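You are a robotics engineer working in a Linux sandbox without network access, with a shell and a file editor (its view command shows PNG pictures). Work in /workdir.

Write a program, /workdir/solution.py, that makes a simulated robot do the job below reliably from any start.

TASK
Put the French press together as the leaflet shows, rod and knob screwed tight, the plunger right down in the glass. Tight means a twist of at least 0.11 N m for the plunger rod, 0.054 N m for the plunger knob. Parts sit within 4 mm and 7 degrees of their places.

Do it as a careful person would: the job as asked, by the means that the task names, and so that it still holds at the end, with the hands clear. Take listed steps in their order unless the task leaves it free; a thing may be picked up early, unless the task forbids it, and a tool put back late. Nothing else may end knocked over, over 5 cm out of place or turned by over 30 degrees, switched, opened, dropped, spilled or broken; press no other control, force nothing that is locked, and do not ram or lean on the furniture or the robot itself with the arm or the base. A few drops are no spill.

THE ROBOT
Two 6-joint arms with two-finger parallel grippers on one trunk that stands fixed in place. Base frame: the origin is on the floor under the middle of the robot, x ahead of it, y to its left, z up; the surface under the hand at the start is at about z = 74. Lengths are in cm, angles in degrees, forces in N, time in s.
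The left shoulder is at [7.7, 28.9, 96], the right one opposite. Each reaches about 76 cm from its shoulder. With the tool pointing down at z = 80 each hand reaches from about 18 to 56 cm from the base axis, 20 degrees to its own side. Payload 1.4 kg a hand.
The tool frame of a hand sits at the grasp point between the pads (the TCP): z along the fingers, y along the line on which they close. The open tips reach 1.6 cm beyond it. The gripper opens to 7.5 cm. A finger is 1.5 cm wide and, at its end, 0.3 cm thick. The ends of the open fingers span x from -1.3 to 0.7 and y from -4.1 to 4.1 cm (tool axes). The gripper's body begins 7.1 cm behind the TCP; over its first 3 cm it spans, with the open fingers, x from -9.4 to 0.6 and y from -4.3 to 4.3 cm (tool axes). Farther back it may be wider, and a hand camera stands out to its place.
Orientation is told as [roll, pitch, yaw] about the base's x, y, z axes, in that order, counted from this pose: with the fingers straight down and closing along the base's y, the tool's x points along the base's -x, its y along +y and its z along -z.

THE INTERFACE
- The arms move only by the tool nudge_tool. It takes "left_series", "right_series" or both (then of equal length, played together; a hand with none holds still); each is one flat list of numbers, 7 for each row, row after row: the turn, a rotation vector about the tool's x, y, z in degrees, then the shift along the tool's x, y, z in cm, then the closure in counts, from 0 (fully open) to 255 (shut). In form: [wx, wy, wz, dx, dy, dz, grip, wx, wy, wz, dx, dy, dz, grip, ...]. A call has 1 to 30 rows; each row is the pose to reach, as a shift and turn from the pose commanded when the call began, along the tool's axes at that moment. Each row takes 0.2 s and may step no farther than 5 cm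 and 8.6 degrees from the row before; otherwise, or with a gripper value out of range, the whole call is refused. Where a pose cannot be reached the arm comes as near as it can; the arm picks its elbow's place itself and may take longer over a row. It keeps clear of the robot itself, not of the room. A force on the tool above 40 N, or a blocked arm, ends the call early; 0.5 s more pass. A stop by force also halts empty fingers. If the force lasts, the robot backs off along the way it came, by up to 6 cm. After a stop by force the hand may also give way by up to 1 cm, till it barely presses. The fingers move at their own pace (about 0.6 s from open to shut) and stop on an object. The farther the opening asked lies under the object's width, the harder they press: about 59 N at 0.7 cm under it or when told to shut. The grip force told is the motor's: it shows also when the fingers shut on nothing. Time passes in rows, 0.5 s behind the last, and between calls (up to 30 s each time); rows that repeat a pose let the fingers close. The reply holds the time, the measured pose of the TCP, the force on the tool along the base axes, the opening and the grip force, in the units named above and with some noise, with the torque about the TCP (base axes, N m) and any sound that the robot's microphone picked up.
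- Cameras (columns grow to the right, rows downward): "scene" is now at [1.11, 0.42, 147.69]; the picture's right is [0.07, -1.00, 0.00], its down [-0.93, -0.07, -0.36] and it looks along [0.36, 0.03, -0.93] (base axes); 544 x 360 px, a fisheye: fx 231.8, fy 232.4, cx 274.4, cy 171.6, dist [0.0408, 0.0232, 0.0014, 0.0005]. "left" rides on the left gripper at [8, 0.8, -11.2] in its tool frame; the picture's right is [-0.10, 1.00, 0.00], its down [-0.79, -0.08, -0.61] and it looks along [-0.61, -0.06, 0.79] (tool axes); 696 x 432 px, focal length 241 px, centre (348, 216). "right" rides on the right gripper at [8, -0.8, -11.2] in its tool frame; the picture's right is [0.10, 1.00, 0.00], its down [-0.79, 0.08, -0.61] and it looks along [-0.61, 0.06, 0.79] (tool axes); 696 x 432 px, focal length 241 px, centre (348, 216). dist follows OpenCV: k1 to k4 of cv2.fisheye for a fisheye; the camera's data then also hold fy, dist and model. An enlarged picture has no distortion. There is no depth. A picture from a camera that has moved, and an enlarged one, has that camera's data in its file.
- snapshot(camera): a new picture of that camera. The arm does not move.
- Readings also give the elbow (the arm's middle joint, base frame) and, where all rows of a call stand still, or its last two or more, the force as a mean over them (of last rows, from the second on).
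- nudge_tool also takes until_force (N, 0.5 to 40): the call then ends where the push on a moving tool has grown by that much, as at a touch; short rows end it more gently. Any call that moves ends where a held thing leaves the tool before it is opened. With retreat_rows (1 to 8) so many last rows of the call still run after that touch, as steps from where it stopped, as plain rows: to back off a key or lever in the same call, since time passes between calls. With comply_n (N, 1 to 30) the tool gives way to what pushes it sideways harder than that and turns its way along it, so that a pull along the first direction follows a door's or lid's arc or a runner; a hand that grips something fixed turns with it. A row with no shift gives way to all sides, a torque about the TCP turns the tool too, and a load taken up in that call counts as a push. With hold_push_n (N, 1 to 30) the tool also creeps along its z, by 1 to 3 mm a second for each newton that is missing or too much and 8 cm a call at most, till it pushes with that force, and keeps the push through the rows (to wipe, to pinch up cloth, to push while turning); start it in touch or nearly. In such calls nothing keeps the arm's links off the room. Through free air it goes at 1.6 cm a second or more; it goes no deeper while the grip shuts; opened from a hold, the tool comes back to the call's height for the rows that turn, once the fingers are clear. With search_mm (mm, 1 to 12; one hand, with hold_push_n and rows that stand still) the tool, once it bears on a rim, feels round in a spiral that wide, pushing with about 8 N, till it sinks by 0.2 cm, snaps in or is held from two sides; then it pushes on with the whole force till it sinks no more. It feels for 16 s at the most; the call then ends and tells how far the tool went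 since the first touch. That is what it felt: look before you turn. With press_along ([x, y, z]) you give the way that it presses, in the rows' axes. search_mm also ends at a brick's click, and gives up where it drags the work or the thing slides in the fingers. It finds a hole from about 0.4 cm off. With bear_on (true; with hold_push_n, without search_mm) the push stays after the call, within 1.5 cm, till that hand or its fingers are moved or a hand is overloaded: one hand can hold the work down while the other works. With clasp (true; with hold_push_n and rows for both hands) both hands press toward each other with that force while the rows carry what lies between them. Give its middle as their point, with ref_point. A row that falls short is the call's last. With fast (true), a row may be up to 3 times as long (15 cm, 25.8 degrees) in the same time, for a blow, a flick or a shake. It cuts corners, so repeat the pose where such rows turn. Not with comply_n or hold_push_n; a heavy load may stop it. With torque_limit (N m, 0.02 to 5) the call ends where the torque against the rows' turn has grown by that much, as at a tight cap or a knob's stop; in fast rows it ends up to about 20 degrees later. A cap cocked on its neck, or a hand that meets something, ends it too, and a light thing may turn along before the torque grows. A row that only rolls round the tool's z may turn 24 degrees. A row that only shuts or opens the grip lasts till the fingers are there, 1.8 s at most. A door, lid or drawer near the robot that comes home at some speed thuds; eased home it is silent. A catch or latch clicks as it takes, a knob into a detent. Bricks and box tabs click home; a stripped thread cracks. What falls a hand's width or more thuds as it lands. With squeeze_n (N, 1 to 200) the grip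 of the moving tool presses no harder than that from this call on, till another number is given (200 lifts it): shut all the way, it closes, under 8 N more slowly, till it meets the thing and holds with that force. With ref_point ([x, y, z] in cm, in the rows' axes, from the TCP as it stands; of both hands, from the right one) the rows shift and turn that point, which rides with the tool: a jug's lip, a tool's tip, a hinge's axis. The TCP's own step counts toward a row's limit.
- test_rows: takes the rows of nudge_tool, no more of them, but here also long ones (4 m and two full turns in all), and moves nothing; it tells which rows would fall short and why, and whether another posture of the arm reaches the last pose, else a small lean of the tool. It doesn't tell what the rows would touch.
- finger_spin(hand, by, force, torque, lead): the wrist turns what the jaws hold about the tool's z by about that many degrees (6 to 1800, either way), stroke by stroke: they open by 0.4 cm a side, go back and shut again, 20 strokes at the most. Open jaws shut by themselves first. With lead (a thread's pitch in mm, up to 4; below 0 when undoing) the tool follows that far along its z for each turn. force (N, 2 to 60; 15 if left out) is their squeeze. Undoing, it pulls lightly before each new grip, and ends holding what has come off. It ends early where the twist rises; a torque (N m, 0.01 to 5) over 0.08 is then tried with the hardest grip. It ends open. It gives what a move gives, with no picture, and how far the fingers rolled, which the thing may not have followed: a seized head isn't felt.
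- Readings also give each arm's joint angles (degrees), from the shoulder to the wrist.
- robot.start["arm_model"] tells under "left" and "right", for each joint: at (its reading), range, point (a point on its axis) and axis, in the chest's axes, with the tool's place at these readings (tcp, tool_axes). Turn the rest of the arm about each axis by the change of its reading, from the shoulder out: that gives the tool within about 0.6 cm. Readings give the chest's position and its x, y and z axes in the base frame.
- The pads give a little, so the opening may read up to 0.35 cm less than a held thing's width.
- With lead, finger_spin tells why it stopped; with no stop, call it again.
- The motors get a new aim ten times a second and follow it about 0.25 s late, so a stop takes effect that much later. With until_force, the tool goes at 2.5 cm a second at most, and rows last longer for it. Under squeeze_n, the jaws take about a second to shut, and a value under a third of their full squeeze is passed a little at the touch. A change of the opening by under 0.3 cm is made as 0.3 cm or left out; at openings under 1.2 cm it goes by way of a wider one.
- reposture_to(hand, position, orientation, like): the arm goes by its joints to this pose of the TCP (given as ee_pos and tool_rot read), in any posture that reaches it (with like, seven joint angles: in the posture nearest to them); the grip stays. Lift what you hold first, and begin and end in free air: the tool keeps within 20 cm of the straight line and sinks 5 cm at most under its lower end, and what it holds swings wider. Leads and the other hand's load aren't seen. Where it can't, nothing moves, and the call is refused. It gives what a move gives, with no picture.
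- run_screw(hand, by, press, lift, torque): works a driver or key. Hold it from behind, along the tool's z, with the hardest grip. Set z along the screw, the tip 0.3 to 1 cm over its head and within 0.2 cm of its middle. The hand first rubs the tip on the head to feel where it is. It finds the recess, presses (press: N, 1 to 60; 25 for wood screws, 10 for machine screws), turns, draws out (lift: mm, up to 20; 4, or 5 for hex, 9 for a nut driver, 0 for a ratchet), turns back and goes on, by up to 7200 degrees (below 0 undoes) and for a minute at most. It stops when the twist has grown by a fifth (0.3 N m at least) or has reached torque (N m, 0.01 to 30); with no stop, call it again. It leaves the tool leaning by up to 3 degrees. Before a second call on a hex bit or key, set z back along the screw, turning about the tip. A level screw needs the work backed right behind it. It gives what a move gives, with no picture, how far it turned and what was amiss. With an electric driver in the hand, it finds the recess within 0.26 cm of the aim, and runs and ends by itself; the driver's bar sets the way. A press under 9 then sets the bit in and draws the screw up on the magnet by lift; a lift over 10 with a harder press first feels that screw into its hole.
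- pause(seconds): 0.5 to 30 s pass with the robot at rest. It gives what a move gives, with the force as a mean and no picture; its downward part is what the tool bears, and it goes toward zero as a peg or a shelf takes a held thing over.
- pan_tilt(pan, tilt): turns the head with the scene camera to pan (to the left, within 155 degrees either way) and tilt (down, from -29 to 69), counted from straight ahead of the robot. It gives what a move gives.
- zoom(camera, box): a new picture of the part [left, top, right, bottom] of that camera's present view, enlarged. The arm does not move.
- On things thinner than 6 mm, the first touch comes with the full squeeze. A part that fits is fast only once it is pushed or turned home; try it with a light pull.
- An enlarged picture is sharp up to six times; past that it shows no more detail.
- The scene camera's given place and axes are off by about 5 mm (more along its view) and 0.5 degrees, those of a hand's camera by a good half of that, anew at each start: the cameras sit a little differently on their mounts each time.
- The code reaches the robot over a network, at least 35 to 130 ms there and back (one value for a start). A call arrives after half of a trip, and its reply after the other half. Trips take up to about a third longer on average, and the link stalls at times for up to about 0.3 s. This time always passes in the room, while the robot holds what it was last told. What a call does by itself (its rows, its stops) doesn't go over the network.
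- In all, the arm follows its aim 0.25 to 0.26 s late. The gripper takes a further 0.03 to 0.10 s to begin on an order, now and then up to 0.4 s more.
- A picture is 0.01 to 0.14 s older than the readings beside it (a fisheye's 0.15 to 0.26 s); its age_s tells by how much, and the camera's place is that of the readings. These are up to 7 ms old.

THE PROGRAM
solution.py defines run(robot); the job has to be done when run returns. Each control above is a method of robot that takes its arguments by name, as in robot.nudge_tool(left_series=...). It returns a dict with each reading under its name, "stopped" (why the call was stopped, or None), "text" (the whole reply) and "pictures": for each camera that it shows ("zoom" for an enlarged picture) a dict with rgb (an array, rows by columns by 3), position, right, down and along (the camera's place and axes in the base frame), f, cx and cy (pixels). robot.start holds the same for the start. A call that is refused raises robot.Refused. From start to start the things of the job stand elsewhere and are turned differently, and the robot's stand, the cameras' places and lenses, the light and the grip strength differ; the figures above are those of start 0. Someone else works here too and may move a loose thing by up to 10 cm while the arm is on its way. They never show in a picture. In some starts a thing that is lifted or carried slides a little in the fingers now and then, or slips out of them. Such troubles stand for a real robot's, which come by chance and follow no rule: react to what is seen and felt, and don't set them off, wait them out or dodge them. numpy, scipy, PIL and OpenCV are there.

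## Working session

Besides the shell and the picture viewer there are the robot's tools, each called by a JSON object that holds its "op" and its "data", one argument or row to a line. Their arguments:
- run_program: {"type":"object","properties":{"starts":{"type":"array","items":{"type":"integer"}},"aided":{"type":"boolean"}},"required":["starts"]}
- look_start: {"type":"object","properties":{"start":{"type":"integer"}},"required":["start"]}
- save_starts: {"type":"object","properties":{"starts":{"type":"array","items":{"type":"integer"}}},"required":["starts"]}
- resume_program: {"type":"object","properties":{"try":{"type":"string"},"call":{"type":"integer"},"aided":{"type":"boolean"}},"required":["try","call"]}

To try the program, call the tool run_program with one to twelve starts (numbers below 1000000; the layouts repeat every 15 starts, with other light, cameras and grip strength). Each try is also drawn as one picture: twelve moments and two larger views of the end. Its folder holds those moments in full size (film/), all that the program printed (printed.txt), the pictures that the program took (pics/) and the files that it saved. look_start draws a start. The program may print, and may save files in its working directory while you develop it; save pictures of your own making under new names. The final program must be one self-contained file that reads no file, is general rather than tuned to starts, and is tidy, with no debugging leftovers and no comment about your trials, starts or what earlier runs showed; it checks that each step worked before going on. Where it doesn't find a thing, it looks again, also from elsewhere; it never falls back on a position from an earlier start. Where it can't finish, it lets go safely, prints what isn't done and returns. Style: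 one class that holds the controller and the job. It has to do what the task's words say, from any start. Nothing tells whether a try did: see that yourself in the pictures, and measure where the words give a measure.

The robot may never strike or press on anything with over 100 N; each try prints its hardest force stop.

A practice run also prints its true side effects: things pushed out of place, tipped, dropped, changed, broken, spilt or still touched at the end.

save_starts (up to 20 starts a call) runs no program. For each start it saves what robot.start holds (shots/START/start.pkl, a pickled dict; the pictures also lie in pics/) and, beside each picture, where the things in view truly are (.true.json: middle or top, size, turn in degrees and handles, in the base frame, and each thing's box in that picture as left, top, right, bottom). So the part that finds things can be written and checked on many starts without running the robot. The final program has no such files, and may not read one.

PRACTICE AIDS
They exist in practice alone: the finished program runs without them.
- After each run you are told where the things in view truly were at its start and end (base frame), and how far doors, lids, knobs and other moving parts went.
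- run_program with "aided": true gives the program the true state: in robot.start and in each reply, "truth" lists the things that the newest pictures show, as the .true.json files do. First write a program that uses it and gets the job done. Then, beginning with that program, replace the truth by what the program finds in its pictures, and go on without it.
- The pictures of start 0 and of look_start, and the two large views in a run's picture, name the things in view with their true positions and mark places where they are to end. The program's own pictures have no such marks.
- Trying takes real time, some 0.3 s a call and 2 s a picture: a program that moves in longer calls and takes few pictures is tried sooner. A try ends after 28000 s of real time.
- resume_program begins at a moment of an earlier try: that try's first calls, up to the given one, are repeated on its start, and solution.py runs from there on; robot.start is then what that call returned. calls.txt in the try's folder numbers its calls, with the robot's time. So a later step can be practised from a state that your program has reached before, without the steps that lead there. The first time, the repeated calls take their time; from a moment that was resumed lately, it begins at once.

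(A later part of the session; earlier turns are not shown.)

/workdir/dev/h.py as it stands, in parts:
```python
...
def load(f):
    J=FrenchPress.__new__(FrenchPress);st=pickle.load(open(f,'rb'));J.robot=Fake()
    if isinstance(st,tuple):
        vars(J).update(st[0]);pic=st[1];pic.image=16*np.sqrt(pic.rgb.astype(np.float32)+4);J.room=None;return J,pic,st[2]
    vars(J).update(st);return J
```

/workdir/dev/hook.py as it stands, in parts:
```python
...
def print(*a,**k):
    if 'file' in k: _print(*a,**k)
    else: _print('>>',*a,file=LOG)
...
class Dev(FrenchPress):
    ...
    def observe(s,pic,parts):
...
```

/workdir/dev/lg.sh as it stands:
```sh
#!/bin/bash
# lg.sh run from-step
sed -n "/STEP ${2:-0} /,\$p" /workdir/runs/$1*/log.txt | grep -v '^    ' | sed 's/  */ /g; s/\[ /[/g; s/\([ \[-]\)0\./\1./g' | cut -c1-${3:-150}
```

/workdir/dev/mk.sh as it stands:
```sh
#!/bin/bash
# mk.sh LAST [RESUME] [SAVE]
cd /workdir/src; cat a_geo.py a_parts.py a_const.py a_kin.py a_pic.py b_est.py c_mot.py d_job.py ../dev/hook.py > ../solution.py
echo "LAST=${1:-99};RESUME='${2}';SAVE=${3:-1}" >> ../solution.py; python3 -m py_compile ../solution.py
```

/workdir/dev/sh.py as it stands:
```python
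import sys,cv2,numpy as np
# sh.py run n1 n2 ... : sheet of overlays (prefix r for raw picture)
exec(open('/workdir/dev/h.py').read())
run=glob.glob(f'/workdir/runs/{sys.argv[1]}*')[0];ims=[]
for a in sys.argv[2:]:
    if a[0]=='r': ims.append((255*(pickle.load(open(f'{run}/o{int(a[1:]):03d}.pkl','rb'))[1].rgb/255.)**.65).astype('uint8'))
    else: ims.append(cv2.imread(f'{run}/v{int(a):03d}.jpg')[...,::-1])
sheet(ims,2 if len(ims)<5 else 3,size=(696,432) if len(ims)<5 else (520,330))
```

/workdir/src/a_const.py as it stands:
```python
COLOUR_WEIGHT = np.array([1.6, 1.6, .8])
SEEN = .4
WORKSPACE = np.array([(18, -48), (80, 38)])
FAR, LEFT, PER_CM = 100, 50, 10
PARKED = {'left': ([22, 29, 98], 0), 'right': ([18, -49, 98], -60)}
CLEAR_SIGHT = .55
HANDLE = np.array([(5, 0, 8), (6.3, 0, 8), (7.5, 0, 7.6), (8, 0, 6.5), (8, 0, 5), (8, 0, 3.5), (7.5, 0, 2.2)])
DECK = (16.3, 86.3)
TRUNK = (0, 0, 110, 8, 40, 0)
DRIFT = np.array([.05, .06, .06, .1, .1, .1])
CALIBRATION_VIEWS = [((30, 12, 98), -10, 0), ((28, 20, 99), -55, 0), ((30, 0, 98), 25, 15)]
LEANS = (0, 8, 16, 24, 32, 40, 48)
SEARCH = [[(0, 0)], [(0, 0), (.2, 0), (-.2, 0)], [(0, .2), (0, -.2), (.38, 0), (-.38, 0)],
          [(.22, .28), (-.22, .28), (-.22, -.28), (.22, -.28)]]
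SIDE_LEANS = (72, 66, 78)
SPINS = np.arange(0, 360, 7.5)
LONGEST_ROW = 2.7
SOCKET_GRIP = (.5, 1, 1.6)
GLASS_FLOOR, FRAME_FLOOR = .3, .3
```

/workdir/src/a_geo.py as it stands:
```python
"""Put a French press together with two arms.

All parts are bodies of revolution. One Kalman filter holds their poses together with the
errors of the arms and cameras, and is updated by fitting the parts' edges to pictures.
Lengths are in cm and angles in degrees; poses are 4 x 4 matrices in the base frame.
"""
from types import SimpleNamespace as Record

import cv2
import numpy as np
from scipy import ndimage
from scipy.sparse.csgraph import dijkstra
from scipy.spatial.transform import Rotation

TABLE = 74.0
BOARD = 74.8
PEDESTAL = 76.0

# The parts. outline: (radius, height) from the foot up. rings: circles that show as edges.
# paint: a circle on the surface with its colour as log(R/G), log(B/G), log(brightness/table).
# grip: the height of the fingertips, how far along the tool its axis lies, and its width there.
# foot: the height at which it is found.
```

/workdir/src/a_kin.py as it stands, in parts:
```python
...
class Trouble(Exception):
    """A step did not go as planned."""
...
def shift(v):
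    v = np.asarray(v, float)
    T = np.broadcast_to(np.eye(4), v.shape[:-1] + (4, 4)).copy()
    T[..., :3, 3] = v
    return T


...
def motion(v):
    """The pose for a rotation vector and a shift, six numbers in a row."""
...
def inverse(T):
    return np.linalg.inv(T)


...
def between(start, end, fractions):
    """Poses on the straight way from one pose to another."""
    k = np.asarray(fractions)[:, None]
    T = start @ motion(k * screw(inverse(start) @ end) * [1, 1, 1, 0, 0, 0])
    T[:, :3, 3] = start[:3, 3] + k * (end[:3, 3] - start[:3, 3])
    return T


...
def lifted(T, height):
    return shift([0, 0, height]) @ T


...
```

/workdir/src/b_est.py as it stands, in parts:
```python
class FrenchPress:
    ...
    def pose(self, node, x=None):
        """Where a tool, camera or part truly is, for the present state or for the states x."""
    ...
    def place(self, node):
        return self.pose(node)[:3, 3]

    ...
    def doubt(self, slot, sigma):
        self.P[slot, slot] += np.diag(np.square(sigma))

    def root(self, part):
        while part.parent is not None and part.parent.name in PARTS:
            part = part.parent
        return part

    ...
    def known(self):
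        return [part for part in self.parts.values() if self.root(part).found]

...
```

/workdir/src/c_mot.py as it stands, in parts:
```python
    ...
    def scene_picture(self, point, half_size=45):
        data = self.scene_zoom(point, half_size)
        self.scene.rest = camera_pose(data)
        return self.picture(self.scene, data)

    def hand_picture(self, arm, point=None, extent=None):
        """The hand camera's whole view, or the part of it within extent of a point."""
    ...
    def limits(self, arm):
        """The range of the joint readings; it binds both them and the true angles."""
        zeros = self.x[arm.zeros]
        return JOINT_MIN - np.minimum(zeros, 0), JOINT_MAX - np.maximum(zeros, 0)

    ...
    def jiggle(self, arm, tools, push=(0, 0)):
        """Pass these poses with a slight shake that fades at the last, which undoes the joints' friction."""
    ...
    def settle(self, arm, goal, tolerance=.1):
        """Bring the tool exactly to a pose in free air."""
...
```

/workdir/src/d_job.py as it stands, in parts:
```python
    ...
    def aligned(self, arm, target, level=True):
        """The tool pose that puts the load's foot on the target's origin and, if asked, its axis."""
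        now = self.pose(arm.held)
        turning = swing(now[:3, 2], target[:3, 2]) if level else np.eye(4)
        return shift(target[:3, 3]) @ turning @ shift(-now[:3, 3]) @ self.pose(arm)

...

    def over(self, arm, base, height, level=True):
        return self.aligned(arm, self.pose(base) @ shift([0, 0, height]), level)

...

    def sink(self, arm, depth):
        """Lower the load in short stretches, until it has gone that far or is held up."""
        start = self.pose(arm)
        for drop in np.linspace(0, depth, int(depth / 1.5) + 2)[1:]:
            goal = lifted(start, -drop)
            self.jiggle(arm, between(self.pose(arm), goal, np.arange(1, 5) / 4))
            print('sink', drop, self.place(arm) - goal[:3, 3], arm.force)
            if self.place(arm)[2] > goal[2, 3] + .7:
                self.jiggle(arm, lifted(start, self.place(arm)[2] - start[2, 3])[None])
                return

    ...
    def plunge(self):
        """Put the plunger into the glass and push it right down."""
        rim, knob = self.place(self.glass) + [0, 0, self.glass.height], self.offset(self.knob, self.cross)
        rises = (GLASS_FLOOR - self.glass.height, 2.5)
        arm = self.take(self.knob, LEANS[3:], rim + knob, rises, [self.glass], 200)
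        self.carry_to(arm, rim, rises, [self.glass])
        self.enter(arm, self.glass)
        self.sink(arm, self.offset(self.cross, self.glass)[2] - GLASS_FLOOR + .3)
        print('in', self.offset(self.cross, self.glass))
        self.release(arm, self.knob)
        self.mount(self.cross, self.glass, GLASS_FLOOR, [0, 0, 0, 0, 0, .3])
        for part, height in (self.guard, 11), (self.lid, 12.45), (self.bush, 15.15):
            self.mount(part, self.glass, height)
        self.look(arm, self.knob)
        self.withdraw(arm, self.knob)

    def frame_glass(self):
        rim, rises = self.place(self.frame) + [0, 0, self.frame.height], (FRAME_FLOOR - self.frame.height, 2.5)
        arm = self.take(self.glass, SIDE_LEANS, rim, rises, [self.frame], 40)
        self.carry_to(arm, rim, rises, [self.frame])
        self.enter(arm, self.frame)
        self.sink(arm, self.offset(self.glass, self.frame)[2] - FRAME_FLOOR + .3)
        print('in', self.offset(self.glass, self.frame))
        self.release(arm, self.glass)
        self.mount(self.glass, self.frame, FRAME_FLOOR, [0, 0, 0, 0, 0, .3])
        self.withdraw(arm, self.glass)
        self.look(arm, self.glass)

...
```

```bash
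cd /workdir; dev/lg.sh 039 15 170 | head -60; python3 dev/sh.py 039 177 178 179 180
```

```text
STEP 15 call 691 t 1631.3
 pick right plunger knob lean 24 q [47. 16. 94. 47. 94. 9.]
 route r 2 [33. -1. 99.] .1s
 o173 c695 r f240 rod77 lid78 bus88 kno76 fra76 | .3 .15
 settle [.01 -.09 -.07] 1
 o174 c698 r f240 rod80 gua63 lid77 bus89 kno75 fra76 | .1 .02
 settle [-.07 -.07 -.03] 2
 width 2.51 59.2
 route r 2 [41. -40. 110.] .2s
 o175 c705 r f240 fra84 | .1 .03 held [-. -. . . .]
 o176 c705 r f240 rod83 gua85 lid76 bus89 kno76 | .0 .01 held [.18 -.25 -.06 .09 .1 ]
 settle [.06 -.04 .09] 3
 o177 c710 r f962 spi84 rod90 gua76 lid65 bus82 gla84 | .1 .05 held [.02 -.11 .02 -. .03]
 o178 c710 s f1132 cro80 sil73 red86 gol76 spi73 rod82 gua79 lid69 bus86 kno84 gla56 | .1 .07 held [-.01 .12 -.01 . -.02]
 settle [.04 .01 -.12] 1
 o179 c713 r f962 spi82 rod90 gua76 lid64 bus81 gla84 | .0 .02 held [.01 -.03 . -. .01]
 o180 c713 s f1133 cro81 sil73 red83 gol79 spi74 rod83 gua77 lid69 bus86 kno84 gla58 | .0 .01 held [. -.01 . . -. ]
>> enter (0, 0) [.9 -.03 .12] [-1. -.1 .4]
 settle [.07 .04 . ] 4
 o181 c721 r f962 spi54 rod89 gua78 lid32 bus37 gla64 | .0 .04 held [.31 .68 -.26 .11 .01]
 o182 c721 s f1132 cro80 sil77 red85 gol75 spi75 rod77 gua81 lid69 bus84 kno54 gla53 | .5 .19 held [-.04 .42 -.06 -.01 .04]
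 settle [.07 .01 .05] 1
 o183 c724 r f962 spi51 rod87 gua80 lid37 bus34 gla72 | .1 .05 held [.09 -.09 .03 .02 .02]
 o184 c724 s f1133 cro81 sil74 red87 gol76 spi71 rod78 gua79 lid70 bus86 kno77 gla53 | .1 .04 held [-.01 .26 -.04 -. .05]
 settle [.02 .02 .04] 1
 o185 c727 r f962 spi57 rod88 gua78 lid40 bus36 gla68 | .0 .03 held [.08 .22 -.06 .02 .03]
 o186 c727 s f1133 cro80 sil71 red84 gol77 spi70 rod82 gua79 lid69 bus87 kno85 gla53 | .0 .02 held [-.01 -.02 -. -. .01]
>> enter (0, 0) [1.07 -.46 .2 ] [-1.1 .2 -.9]
>> enter (0.2, 0) [.83 -.32 .26] [-1. 1.2 .1]
>> enter (-.2, 0) [1.39 -.44 .36] [.2 -.7 -.9]
 settle [. -.03 -.09] 3
 o187 c738 r f962 spi11 rod84 gua09 lid22 bus25 | .0 .00 held [.21 .25 -.1 .09 . ]
 o188 c738 s f1127 cro64 sil68 red62 gol46 spi37 rod62 gua64 lid34 bus36 kno49 gla53 | 1.0 .13 held [-.27 1.77 -.62 -.07 .03]
 settle [.05 -.07 . ] 1
 o189 c741 r f957 rod89 gua19 lid25 bus26 | .0 .00 held [.03 .09 -.04 .01 . ]
 o190 c741 s f1133 cro80 sil76 red87 gol52 spi43 rod78 gua76 lid41 bus46 kno74 gla54 | .1 .03 held [-.12 .31 -.09 -.03 . ]
 settle [.01 -.05 .04] 1
 o191 c744 r f954 rod89 gua20 lid27 bus28 | .0 .00 held [.02 .1 -.04 . . ]
 o192 c744 s f1133 cro82 sil65 red70 gol67 spi38 rod79 gua54 lid36 bus48 kno79 gla52 | .0 .03 held [-.06 -.06 .03 -.01 -. ]
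>> enter (0, .2) [1.06 -.41 .04] [-1.4 -.3 1.3]
>> enter (0, -.2) [1.08 -.69 .23] [1.1 -.5 1.1]
>> enter (0.38, 0) [.81 -.52 .37] [.2 -.8 .2]
>> enter (-.38, 0) [1.87 -.91 .55] [.8 .6 -.2]
 settle [.05 .02 .01] 3
 o193 c757 r f954 rod75 gua12 lid13 bus13 | .0 .01 held [.23 .35 -.15 .09 . ]
 o194 c757 s f1127 cro52 sil43 red41 gol39 spi38 rod37 gua18 lid21 bus32 kno71 gla53 | .2 .11 held [-.03 1.14 -.41 -.02 .02]
 settle [.03 -.05 .09] 1
 o195 c760 r f930 rod82 gua07 lid12 bus18 | .0 .02 held [.07 .22 -.1 .02 -. ]
 o196 c760 s f1133 cro65 sil60 red47 gol43 spi41 rod47 gua32 lid22 bus36 kno73 gla52 | .3 .04 held [-.22 1.74 -.6 -.06 .02]
 settle [.01 .02 .03] 1
 o197 c763 r f904 rod81 gua18 lid22 bus19 | .1 .02 held [.07 .23 -.11 .01 -. ]
 o198 c763 s f1133 cro75 sil77 red81 gol47 spi44 rod83 gua75 lid39 bus40 kno79 gla56 | .2 .16 held [-.03 1.49 -.48 -.02 .02]
 settle [.04 -.01 .01] 3
 o199 c768 r f877 rod88 lid27 bus26 | .1 .01 held [.01 .14 -.07 -.01 -. ]
 o200 c768 s f1133 cro80 sil76 red87 gol52 spi42 rod81 gua72 lid40 bus46 kno85 gla52 | .1 .06 held [.03 .1 -.01 .01 -. ]
>> enter (0.22, .28) [1.08 -.34 .03] [-.4 .3 -1.1]
>> enter (-.22, .28) [1.43 -.24 .14] [.1 -1.2 -.7]
>> enter (-.22, -.28) [1.16 -.86 .32] [-.9 -.6 -.5]
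>> enter (0.22, -.28) [.75 -.79 .44] [-.1 .7 .6]
>> trouble the cross plate does not go onto the glass beaker
```

View /tmp/a.png

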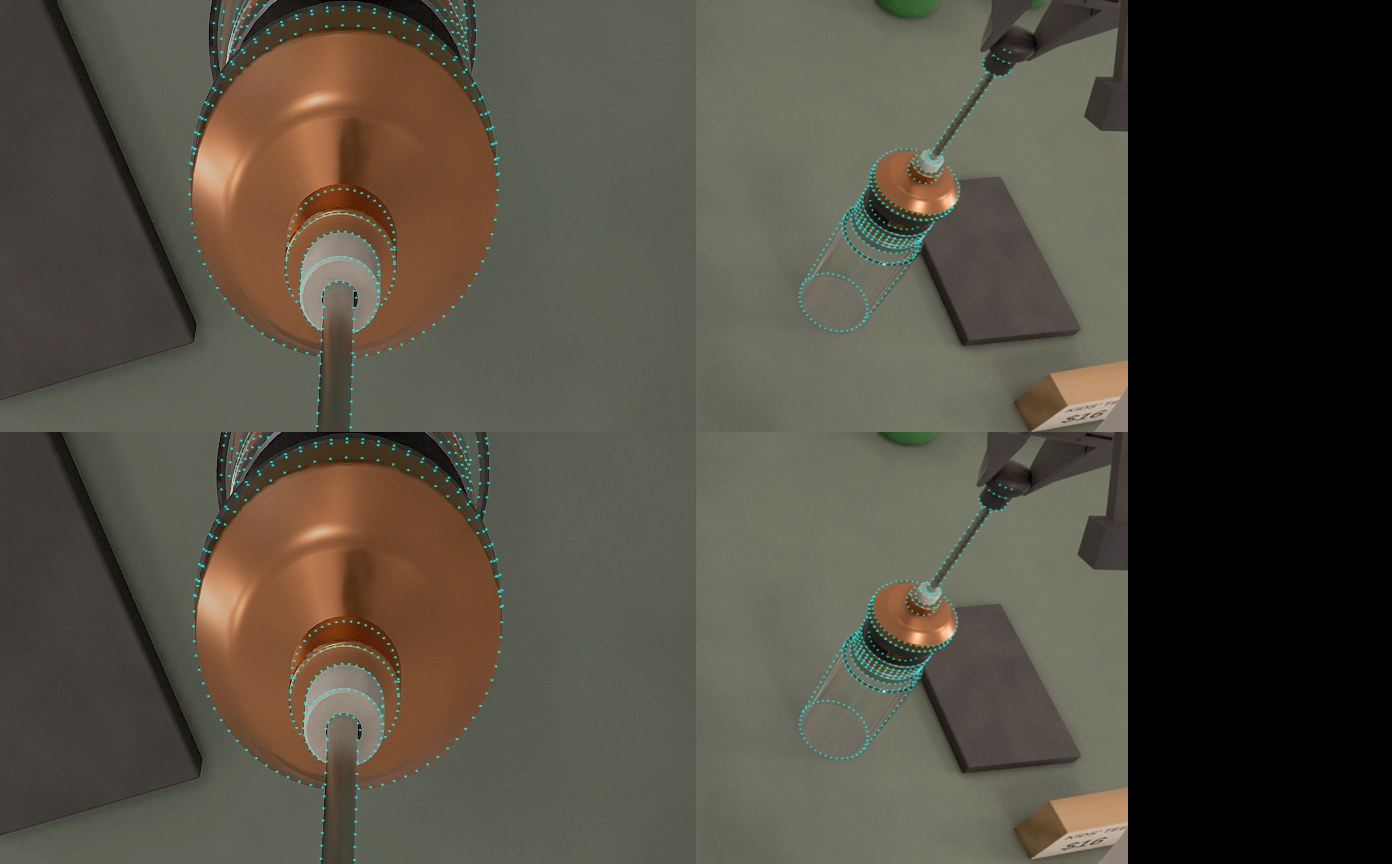

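```bash
cd /workdir; python3 - <<'E'
import re
p='src/d_job.py';s=open(p).read()
a=s.index("    def over(self, arm, base");b=s.index("    def sink(self, arm")
s=s[:a]+'''    def over(self, arm, base, height, level=True, dip=0):
        """The tool pose that holds the load's foot at a height over the base's, its far edge dipped."""
        target = self.pose(base) @ shift([0, 0, height])
        target[:3, :3] = motion(np.r_[dip * self.pose(arm)[:3, 1], 0, 0, 0])[:3, :3] @ target[:3, :3]
        return self.aligned(arm, target, level)

    def offset(self, part, base):
        return (inverse(self.pose(base)) @ self.pose(part))[:3, 3]

    def line_up(self, arm, base, dip):
        """Hold the load just over the tip or rim of the base."""
        for gap in 1.5, .6, .6, .6:
            self.settle(arm, self.over(arm, base, base.height + gap + .05 * dip, dip=dip))
            self.doubt(arm.held.slot, [.1, .3, 0, .02, .01, .02])
            foot = self.place(arm.held)
            for pic in self.hand_picture(arm, foot, 5), self.scene_picture(foot):
                self.observe(pic, self.known())
            if gap < 1 and np.linalg.norm(self.offset(arm.held, base)[:2]) < .2:
                return

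    def lower(self, arm, base, height, aside):
        """Bring the load straight down to a height over the base's foot; aside is back and across the hand."""
        start = self.pose(arm)
        goal = self.over(arm, base, height, False)
        goal[:2, 3] += np.array([[-start[1, 1], start[0, 1]], [start[0, 1], start[1, 1]]]) @ aside
        above = lifted(goal, start[2, 3] - goal[2, 3])
        steps = 6 + int(2 * abs(start[2, 3] - goal[2, 3]))
        self.jiggle(arm, between(above, goal, np.linspace(-2, steps, steps + 3).clip(0) / steps))
        return self.offset(arm.held, base)[2]

    def enter(self, arm, base, depth=.4, dip=0):
        """Get the load started on the base's peg or in its mouth, trying around the place if need be.

        A wide load goes in with its far edge dipped, which centres it, and is then set upright.
        """
        rim = base.height - arm.held.recess - .05 * dip
        for tries in SEARCH:
            self.line_up(arm, base, dip)
            for aside in tries:
                z = self.lower(arm, base, rim - .9, np.add(aside, (.025 * dip, 0)))
                print('enter', aside, self.offset(arm.held, base) - [0, 0, rim], arm.force)
                if z < rim - depth:
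                    if dip:
                        self.jiggle(arm, between(self.pose(arm), self.over(arm, base, z - .5), np.arange(1, 9) / 8))
                    return
                clear = self.over(arm, base, rim + .6 + .1 * dip, dip > 0, dip)
                self.jiggle(arm, between(self.pose(arm), clear, [.3, .6, 1]))
            self.doubt(self.root(base).slot, [0, 0, 0, .1, .1, 0])
            self.doubt(arm.held.slot, np.array([.05, .2, 0, 0, 0, 0]) * dip)
        raise Trouble('the %s does not go onto the %s' % (arm.held.name, base.name))

'''+s[b:]
s=s.replace("self.enter(arm, self.glass)","self.enter(arm, self.glass, dip=DIP)").replace("self.enter(arm, self.frame)","self.enter(arm, self.frame, dip=DIP)")
open(p,'w').write(s)
p='src/a_const.py';s=open(p).read()
s=s.replace("GLASS_FLOOR, FRAME_FLOOR = .3, .3","GLASS_FLOOR, FRAME_FLOOR = .4, .3\nDIP = 8")
open(p,'w').write(s)
E
dev/mk.sh 17 /workdir/runs/039_start0/s15.pkl; ls runs | tail -3
```

```text
037_start0
038_start0
039_start0
```

{"op": "resume_program", "data": {
  "try": "039_start0",
  "call": 691,
  "aided": true
}}

```text
start 0: the program ran to its end; ended at 1929 s after 142 calls; force stops 0; side effects: none; picture: runs/040_start0/film.png
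truly, at the start (base frame, cm): press frame middle [45.4, -16.9, 78.4], turned -138.0 degrees; glass beaker middle [62.4, -31.6, 80.1], turned 131.0 degrees; cross plate middle [56.6, -0.8, 75.8], turned 88.0 degrees; silver mesh middle [49.7, 19.9, 76.2], turned -79.0 degrees; red spacer middle [51.4, 11.0, 76.2], turned -79.0 degrees; gold mesh middle [40.9, 18.1, 76.2], turned -79.0 degrees; spiral plate middle [42.6, 9.3, 76.3], turned -79.0 degrees; splash guard middle [27.0, 4.1, 75.2], turned 120.0 degrees; copper lid middle [25.8, -19.7, 75.3], turned -129.0 degrees; guide bush middle [54.9, -9.7, 74.4], turned -10.0 degrees; plunger rod middle [57.0, 16.7, 83.1], turned -169.0 degrees; plunger knob middle [33.6, -7.2, 75.5], turned 25.0 degrees; drying board middle [48.6, 15.1, 75.3], turned -79.0 degrees; press leaflet middle [73.5, 6.4, 87.3], turned -87.0 degrees
truly, at the end (base frame, cm): press frame middle [45.4, -16.8, 78.4], turned -141.0 degrees; glass beaker middle [47.4, -15.2, 80.5], turned 175.0 degrees; cross plate middle [47.5, -15.2, 76.6], turned 39.0 degrees; silver mesh middle [47.4, -15.2, 75.8], turned 42.0 degrees; red spacer middle [47.4, -15.2, 76.2], turned -169.0 degrees; gold mesh middle [47.4, -15.2, 76.6], turned 153.0 degrees; spiral plate middle [47.4, -15.2, 77.1], turned 128.0 degrees; splash guard middle [47.4, -15.3, 86.6], turned 72.0 degrees; copper lid middle [47.4, -15.3, 88.2], turned 168.0 degrees; guide bush middle [47.5, -15.2, 90.0], turned 4.0 degrees; plunger rod middle [47.5, -15.2, 85.7], turned 156.0 degrees; plunger knob middle [47.5, -15.2, 94.7], turned 32.0 degrees; drying board middle [48.6, 15.0, 75.3], turned -79.0 degrees; press leaflet middle [73.5, 6.4, 87.3], turned -87.0 degrees; slate middle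 [44.0, -56.0, 74.7], turned -90.0 degrees
```

```bash
cd /workdir; dev/lg.sh 040 15 150
```

```text
STEP 15 call 691 t 1631.4
 pick right plunger knob lean 24 q [47. 16. 94. 47. 94. 9.]
 route r 2 [33. -1. 99.] .2s
 o173 c695 r f240 rod79 lid80 bus89 kno75 fra76 | .3 .16
 settle [-. -.12 -.1 ] 1
 o174 c698 r f240 rod81 lid78 bus90 kno75 fra77 | .1 .02
 settle [.04 -.01 .08] 2
 width 2.53 58.5
 route r 2 [40. -40. 110.] .2s
 o175 c705 r f240 fra86 | .1 .05 held [-. -. . . .]
 o176 c705 r f240 spi85 rod78 gua76 lid77 bus87 kno78 | .0 .00 held [-.77 -.51 .08 -.23 .09]
 settle [-3.08 .93 -1.05] 4
 o177 c711 r f962 sil84 red84 gol77 spi78 rod81 gua80 lid60 bus82 | .0 .01 held [-.1 .02 .09 -.01 -.04]
 o178 c711 s f1110 cro84 sil77 red79 gol79 spi75 rod78 gua75 lid65 bus76 kno77 gla60 | .3 .26 held [.01 .06 -.01 . -.01]
 settle [-1.41 .25 -.07] 4
 o179 c717 r f962 cro57 sil89 red81 gol76 spi72 rod89 gua71 lid64 bus75 gla89 | .1 .06 held [.01 -.37 .17 -. .01]
 o180 c717 s f1131 cro77 sil78 red79 gol75 spi77 rod79 gua71 lid63 bus79 kno76 gla59 | .1 .08 held [.01 -.05 . . .01]
 settle [-1.45 .51 -.22] 4
 o181 c723 r f962 cro68 sil82 red88 gol75 spi74 rod89 gua72 lid65 bus73 gla89 | .0 .01 held [.02 -.4 .16 -. .01]
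 o182 c723 s f1126 cro80 sil80 red79 gol77 spi76 rod79 gua76 lid65 bus80 kno79 gla59 | .1 .03 held [-. -.03 . . -. ]
 settle [-2.38 .66 -.56] 4
 o183 c729 r f962 cro74 sil83 red85 gol72 spi74 rod89 gua69 lid65 bus75 | .0 .01 held [-. -.4 .15 -.02 -.01]
 o184 c729 s f1122 cro79 sil76 red80 gol77 spi76 rod75 gua76 lid65 bus81 kno80 gla62 | .1 .03 held [-. -.02 . -. -. ]
>> enter (0, 0) [.83 -.36 .55] [-.1 .1 4.6]
 settle [-4.26 1.32 -1.25] 4
 o185 c737 r f962 spi80 rod84 gua80 lid64 bus80 | .0 .01 held [-.44 4.44 -1.63 -.14 .04]
 o186 c737 s f1102 cro84 sil79 red80 gol77 spi76 rod73 gua77 lid64 bus81 kno75 gla62 | .2 .16 held [-.02 .15 -.02 -. -. ]
 settle [.07 -.03 -.15] 4
 o187 c743 r f962 spi81 rod88 gua73 lid64 bus77 gla64 | .2 .10 held [-.1 -.89 .34 -.03 -. ]
 o188 c743 s f1133 cro81 sil79 red83 gol78 spi77 rod79 gua74 lid63 bus80 kno80 gla58 | .2 .08 held [. -. . . -.01]
 settle [.07 -. .08] 2
 o189 c747 r f962 spi83 rod87 gua75 lid64 bus77 gla79 | .1 .08 held [-.07 -.59 .22 -.02 -.01]
 o190 c747 s f1133 cro80 sil77 red82 gol77 spi77 rod78 gua73 lid64 bus81 kno80 gla59 | .0 .03 held [.01 .01 . . -.01]
>> enter (0, 0) [1.51 -.61 .8 ] [-2.5 .7 3.4]
>> enter (0.2, 0) [.93 -.41 -.12] [-.6 .4 .7]
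>> enter (-.2, 0) [1.56 -.52 .19] [.6 -.6 2.7]
 settle [-.82 .25 -.08] 3
 o191 c758 r f962 rod89 gua81 lid64 bus82 | .0 .01 held [-.07 5.6 -2.05 -.04 .13]
 o192 c758 s f1121 cro76 sil80 red82 gol75 spi78 rod81 gua79 lid67 bus85 kno69 gla57 | .1 .04 held [. .02 -. . . ]
 settle [.02 .08 -.03] 4
 o193 c764 r f915 rod90 gua78 lid68 bus82 | .0 .00 held [-.05 -.99 .36 -.02 .02]
 o194 c764 s f1133 cro81 sil78 red85 gol76 spi76 rod81 gua80 lid68 bus84 kno83 gla59 | .1 .08 held [-.02 .09 -.01 -. . ]
 settle [-.17 .03 .11] 3
 o195 c769 r f930 rod87 gua81 lid69 bus76 | .0 .02 held [-.18 -.8 .29 -.06 -.02]
 o196 c769 s f1133 cro82 sil81 red83 gol78 spi77 rod81 gua69 lid66 bus79 kno79 gla58 | .1 .07 held [-.01 .06 -.01 -. . ]
 settle [-.13 .11 .18] 3
 o197 c774 r f945 rod88 gua82 lid69 bus76 | .0 .01 held [-.15 -.86 .31 -.04 -.01]
 o198 c774 s f1133 cro80 sil80 red83 gol76 spi77 rod82 gua70 lid65 bus79 kno81 gla59 | .1 .05 held [-. -.01 . -. -.01]
>> enter (0, .2) [-.07 .21 -.49] [. .5 -1.8]
>> sink 1.3241444292694837 [-.16 .06 -.02] [-.1 -.3 -3.1]
>> sink 2.6482888585389674 [-.17 .02 .03] [1. .7 -2.4]
>> sink 3.9724332878084514 [-.2 .11 .12] [-.8 .2 -1.6]
>> sink 5.296577717077935 [-.24 .1 .25] [-.2 -.4 -.9]
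>> sink 6.620722146347418 [-.24 .04 .09] [2.2 .4 -.7]
>> sink 7.944866575616903 [-.27 .1 .1 ] [-.6 .4 -1.2]
>> sink 9.269011004886385 [-.27 .09 .04] [-1.1 .7 -1.6]
>> sink 10.59315543415587 [-.08 -.03 .67] [-2.3 1.5 -.4]
>> in [-.09 .18 .78]
 o199 c786 r f240 spi44 rod65 gua82 lid70 bus83 kno78 gla56 fra79 | .5 .31
 err kno[-.26 .02 .04] gua[-.2 .05 .01] lid[-.2 .05 .01] bus[-.2 .05 .01] [('lid', [86.5, 89.2]), ('bus', [89.2, 90.1])] rel [117.0, 236.0]
STEP 16 call 787 t 1833.7
 pick right glass beaker lean 72 q [5. 19. 156. -54. 143. 26.]
 route r 2 [36. -35. 84.] .1s
 o200 c790 r f240 cro78 sil77 red72 gol75 spi77 rod79 gua87 lid68 gla65 | .4 .21
 settle [.07 .11 -.06] 2
 o201 c794 r f240 cro77 sil78 red69 gol73 spi75 rod76 gua83 lid63 gla68 | .1 .04
 settle [.02 -.01 .13] 3
 width 6.51 35.8
 route r 3 [46. -15. 95.] .2s
 o202 c802 r f240 | .0 .00 held [. . -. . -.]
 o203 c802 r f240 gla67 sil85 red81 gol69 spi78 rod80 gua86 lid67 | .0 .01 held [-.14 1.6 -.25 -.04 -.03]
 settle [.43 .24 .7 ] 4
 o204 c808 r f459 sil87 red70 gol65 spi75 rod81 gla71 | .0 .00 held [-.04 .04 .01 -. . ]
 o205 c808 s f1342 cro84 kno88 gla74 fra71 | .3 .17 held [-.01 -.05 . -. .01]
 settle [.54 .27 .95] 3
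 o206 c813 r f459 sil87 red68 gol66 spi76 rod82 gla72 fra63 | .1 .09 held [. .06 -. . -. ]
 o207 c813 s f1344 kno89 gla77 fra69 | .4 .13 held [.06 -.1 .01 . . ]
 settle [.47 .26 .73] 3
 o208 c818 r f459 sil87 red68 gol66 spi75 rod82 gla71 fra68 | .1 .03 held [-.04 .11 -.01 -. -. ]
 o209 c818 s f1344 kno87 gla78 fra70 | .1 .02 held [-.01 -.13 .01 -. . ]
 settle [.43 .23 .52] 3
 o210 c823 r f459 sil87 red67 gol66 spi76 rod82 gla70 | .0 .00 held [-.01 .09 -.01 . -. ]
 o211 c823 s f1342 kno87 gla80 fra69 | .1 .03 held [-. -.12 .01 . . ]
>> enter (0, 0) [-.47 -.23 -.85] [.8 .3 -3.3]
>> sink 1.3229914990979494 [-.23 -.15 -.27] [.4 .1 -3.4]
>> sink 2.645982998195899 [-.15 -.13 -.45] [.3 .4 -3.8]
>> sink 3.968974497293848 [-.3 -.16 -.56] [.4 -.4 -4. ]
>> sink 5.291965996391798 [-.19 -.11 -.29] [.5 -.2 -4. ]
>> sink 6.614957495489747 [.22 -.05 .46] [-.3 -.5 -1.4]
>> in [-.13 -.22 .46]
 o212 c833 r f240 spi64 rod82 gua87 lid63 kno85 gla63 fra65 | .3 .12
 err kno[-.51 -.06 .02] gua[-.45 .07 -. ] lid[-.45 .07 -. ] bus[-.55 -.03 -. ] [('lid', [86.9, 89.6]), ('bus', [89.6, 90.5])] rel [117.0, 236.0]
```

View /workdir/runs/040_start0/film.png

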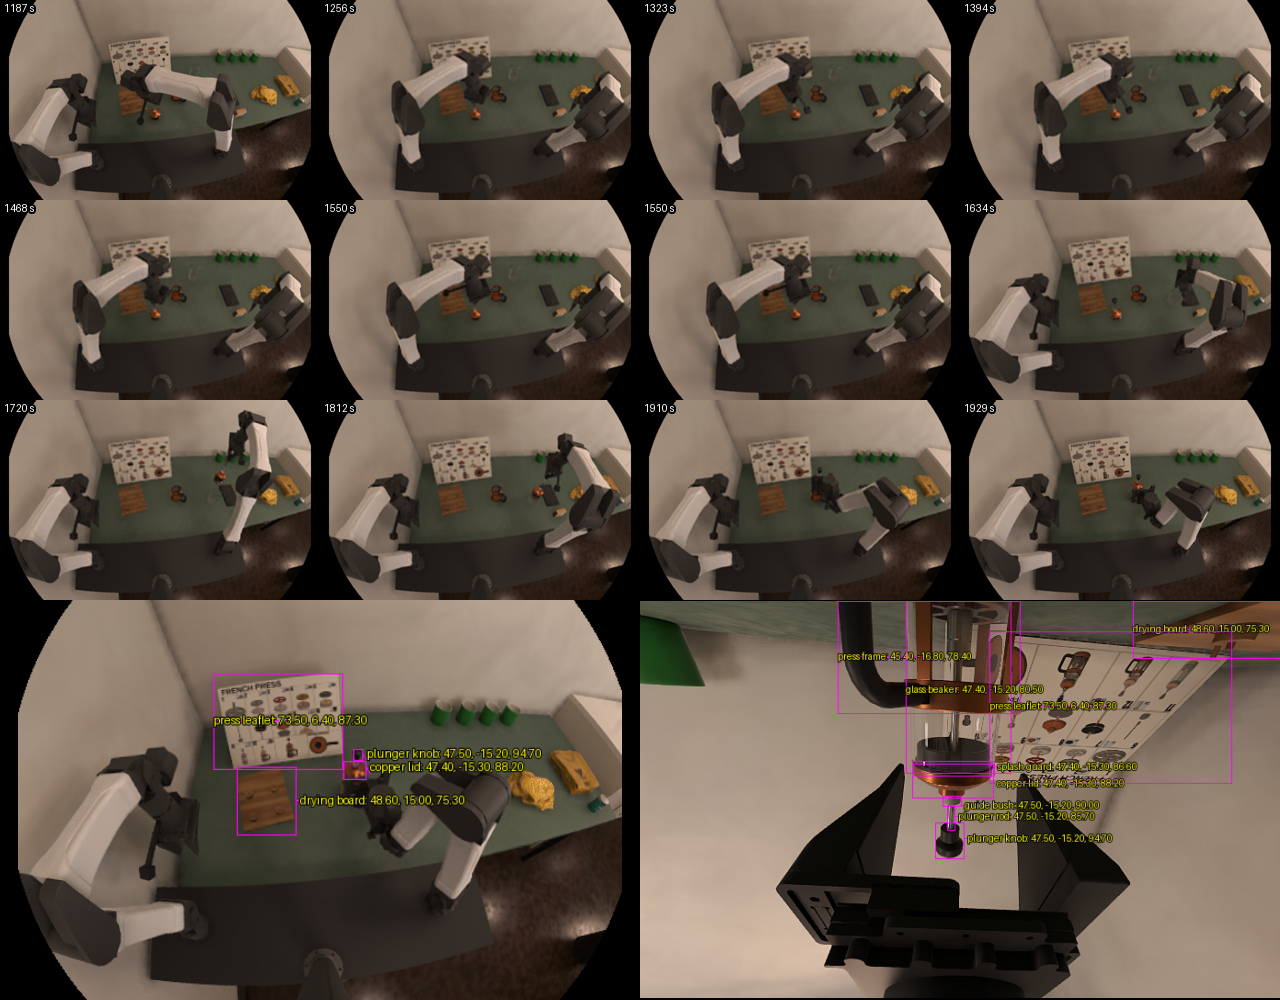

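```bash
cd /workdir; grep -E '^c(70[4-9]|71[0-6]|79[5-9]|80[0-9]|81[0-3]|82[4-9]|83[0-2]) ' runs/040_start0/send.txt | sed 's/  */ /g; s/\[ /[/g' | cut -c1-150; python3 - <<'E'
exec(open('/workdir/dev/h.py').read())
for r,k in (('040',176),('040',177),('040',179),('040',187),('039',179),('040',204)):
    J,pic,parts=load(glob.glob(f'/workdir/runs/{r}*/o{k}.pkl')[0]);a=J.right
    print(r,k,a.q,a.bias,J.limits(a)[1],J.x[a.zeros])
E
```

```text
c704 r n6 dq [-6.69 4.89 -5.98 1.23 0.3 1.1 ] lag [-0.02 -0.21 -0.18 -1.05 0.06 0.39] F [-0.3 0.5 -3. ] z 109.20 w 2.53
c706 r n6 dq [-1.21 19.91 -28.7 7.79 -2. -0.5 ] lag [-0.23 -1.47 2.26 0.5 -0.57 -0.17] F [4.2 0.6 0.4] z 109.16 w 2.53
c707 r n10 dq [0.04 -2.31 4.2 0.41 0.18 0. ] lag [0.1 -1.17 0.42 0.08 -0.44 0.15] F [-0.1 -0.2 -1.8] z 108.79 w 2.53
c708 r n10 dq [0.06 0.53 -1.52 -0.14 -0.29 0.2 ] lag [0.09 -1.44 0.52 0.23 -0.4 -0.01] F [2.5 -0.1 -1.7] z 109.12 w 2.53
c709 r n10 dq [0.09 -0.25 -1.1 -0.05 0. -0.3 ] lag [0.01 -1.25 1.58 0.28 -0.45 0.2 ] F [-0.9 1.4 -2.8] z 109.80 w 2.53
c712 r n8 dq [-0.08 -2.95 9.01 0.67 -0.41 0. ] lag [0.09 -1.31 0.37 -0.41 -0.52 0.2 ] F [1.6 0.1 -1.4] z 107.91 w 2.53
c713 r n10 dq [-0.07 0.6 -2.3 -0.11 0.29 -0.1 ] lag [0.22 -1.01 1.13 -0.3 -0.4 0.24] F [-2.6 2. -4.6] z 108.53 w 2.53
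c714 r n10 dq [0.19 -0.23 2.08 -0. 0.2 0.1 ] lag [0.12 -0.67 -0.26 -0.3 -0.62 0.2 ] F [-0.9 1. -3.7] z 107.77 w 2.53
c715 r n10 dq [0.17 0.85 -1.74 -0.06 -0.29 0.2 ] lag [-0.07 -1.29 0.41 -0.24 -0.47 -0.01] F [-2.1 0.2 -2.8] z 107.98 w 2.53
c795 r n6 dq [-6.41 3.24 -2.33 -7.1 -5.32 -6.69] lag [0.19 0.91 -0.51 -0.67 -0.18 0.11] F [-1.1 -0.1 0.5] z 83.93 w 7.48
c796 r n10 dq [0.31 -0.62 0.13 -0.1 0.01 0.1 ] lag [0.29 0.69 -0.17 -0.18 0.19 0.38] F [0.6 0.1 0.4] z 84.21 w 7.48
c797 r n10 dq [-0.02 0.37 0.09 0.69 0.01 0.5 ] lag [0.32 0.44 -0.17 -0.51 0.24 -0.05] F [0.6 -0.6 -1. ] z 83.81 w 7.48
c798 r n2 dq [0.08 0.01 -0. 0. 0.1 -0. ] lag [0.24 0.44 -0.17 -0.51 0.14 -0.05] F [1.3 0.8 0.8] z 83.82 w 6.51
c799 r n6 dq [0.12 -8.9 -0.24 12.49 -0.62 0. ] lag [0.11 -1.18 -1.43 -1.76 0.76 -0.05] F [-0.1 -0.6 -4.9] z 85.52 w 6.51
c800 r n30 dq [22.62 -12.71 -13.68 15. -30.8 -18.4 ] lag [-0.43 0.5 -0.89 -5.11 -0.04 -0.38] F [-0.2 -0.5 -1.2] z 94.12 w 6.51
c801 r n3 dq [-0.92 2.73 0.12 -3.39 -3.6 -1.4 ] lag [-0.18 0.1 -0.73 -4.92 -0.05 -0.36] F [-0.6 -0.1 -2.2] z 93.19 w 6.51
c803 r n6 dq [-1.4 2.99 -7.5 9.6 -2.1 1.6 ] lag [-0.3 0. -2.17 -2.79 -0.07 0.25] F [-2.1 0.1 -3.6] z 93.03 w 6.51
c804 r n10 dq [-0.1 -0.2 -1.09 0.9 -0.2 -0.1 ] lag [0.07 -0.68 -1.31 -3.94 0.46 0.01] F [0.2 -1. -3.9] z 93.58 w 6.51
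c805 r n10 dq [0.11 -0.39 -0. 0.1 0.1 0. ] lag [-0.06 -0.6 -1.22 -4.04 0.39 0.02] F [0.1 -0.4 -3.2] z 93.83 w 6.51
c806 r n10 dq [-0.2 -0. -0.02 0.19 -0.1 0. ] lag [0.05 -0.66 -1.11 -4.23 0.46 0.02] F [-0.2 -0.4 -3.7] z 93.78 w 6.51
c809 r n10 dq [0.15 0.91 0.68 -2.31 0.38 0.31] lag [-0.07 -0.43 -0.72 -4.33 0.16 -0.07] F [-0.5 0.3 -3.9] z 93.27 w 6.51
c810 r n10 dq [-0.28 0.07 0.64 -0.38 -0.66 -0.11] lag [0.15 -0.39 -1.06 -3.95 0.65 -0.01] F [-0.6 -0.9 -3.7] z 92.88 w 6.51
c811 r n10 dq [0.23 0.39 -0.01 -0.01 0.49 -0.1 ] lag [0.04 -0.7 -1.16 -3.94 0.41 0.1 ] F [-0.6 -0.2 -2.9] z 92.63 w 6.51
c824 r n20 dq [0.11 3.51 0.49 -3.3 0.19 0.1 ] lag [0.13 -0.26 -1.1 -3.36 0.42 -0.07] F [0.8 0.3 -3.3] z 91.29 w 6.51
c825 r n16 dq [1.73 1.71 11.24 -21.88 2.49 -1.8 ] lag [0.19 -0.71 -0.88 -3.93 0.77 -0.14] F [-0.4 -0.2 -2.6] z 90.38 w 6.51
c826 r n12 dq [0.05 2.83 0.79 -2.4 0.21 -0. ] lag [-0. -0.34 -1.21 -3.72 0.23 -0.06] F [0.4 0.1 -3.4] z 88.79 w 6.51
c827 r n12 dq [-0.04 3.86 0.41 -4.01 -0.11 -0.2 ] lag [0.05 -0.75 -0.95 -3.82 0.36 0.14] F [0.3 0.4 -3.8] z 87.29 w 6.51
c828 r n12 dq [0.06 3.53 0.7 -3.99 0.01 0.1 ] lag [0. -0.66 -1.19 -3.92 0.36 0.04] F [0.4 -0.4 -4. ] z 85.85 w 6.51
c829 r n12 dq [-0.08 3.39 0.2 -4. -0.21 0.1 ] lag [0.1 -0.27 -1.15 -3.94 0.58 -0.05] F [0.5 -0.2 -4. ] z 84.80 w 6.51
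c830 r n12 dq [-0.11 3.21 -0.27 -4.29 0.2 -0. ] lag [0.22 0.4 -0.85 -3.57 0.39 -0.04] F [-0.3 -0.5 -1.4] z 84.23 w 6.51
c831 r n2 dq [0.01 0.09 -0.04 -2.71 -0.01 -0.1 ] lag [0.21 0.32 -0.81 -0.85 0.4 0.05] F [0. 0. 0.6] z 85.17 w 7.50
c832 r n8 dq [5.45 -6.6 11.6 -7.9 5.42 1.4 ] lag [-0.05 0. -0.05 -1. 0.15 0.49] F [0.8 -0.1 -0.9] z 86.95 w 7.50
040 176 [-15.91  12.1   64.71  78.21  92.6    0.3 ] [ 0.03 -0.35  0.04 -1.09 -0.01  0.1 ] [172.9  117.71 174.28  86.49 177.2  111.86] [0.1  0.29 0.72 1.51 0.8  6.14]
040 177 [-16.93  29.97  37.6   86.22  90.51  -0.3 ] [ 0.04 -1.31  1.42  0.24 -0.42  0.14] [172.9  117.7  174.27  86.5  177.2  111.82] [0.1  0.3  0.73 1.5  0.8  6.18]
040 179 [-16.71  28.23  44.63  86.72  90.31  -0.1 ] [ 0.01 -1.1   0.25 -0.27 -0.49  0.08] [173.   117.81 174.4   86.48 177.31 111.99] [-0.12  0.19  0.6   1.52  0.69  6.01]
040 187 [-17.    22.83  52.92  83.41  90.3   -0.9 ] [ 0.02 -0.67  0.25 -0.89 -0.52  0.17] [173.   117.94 174.36  86.41 177.35 112.1 ] [-0.07  0.06  0.64  1.59  0.65  5.9 ]
039 179 [-15.62   9.21  72.11  72.4   92.41   0.1 ] [ 0.02 -0.78  0.34 -1.32 -0.02  0.25] [172.99 117.56 174.37  86.51 177.21 111.87] [0.01 0.44 0.63 1.49 0.79 6.13]
040 204 [ 25.51   2.21 134.39 -21.1  105.49   1.7 ] [ 0.03 -0.62 -1.18 -2.    0.44  0.02] [173.   117.55 174.86  86.35 177.26 111.48] [-0.08  0.45  0.14  1.65  0.74  6.52]
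```

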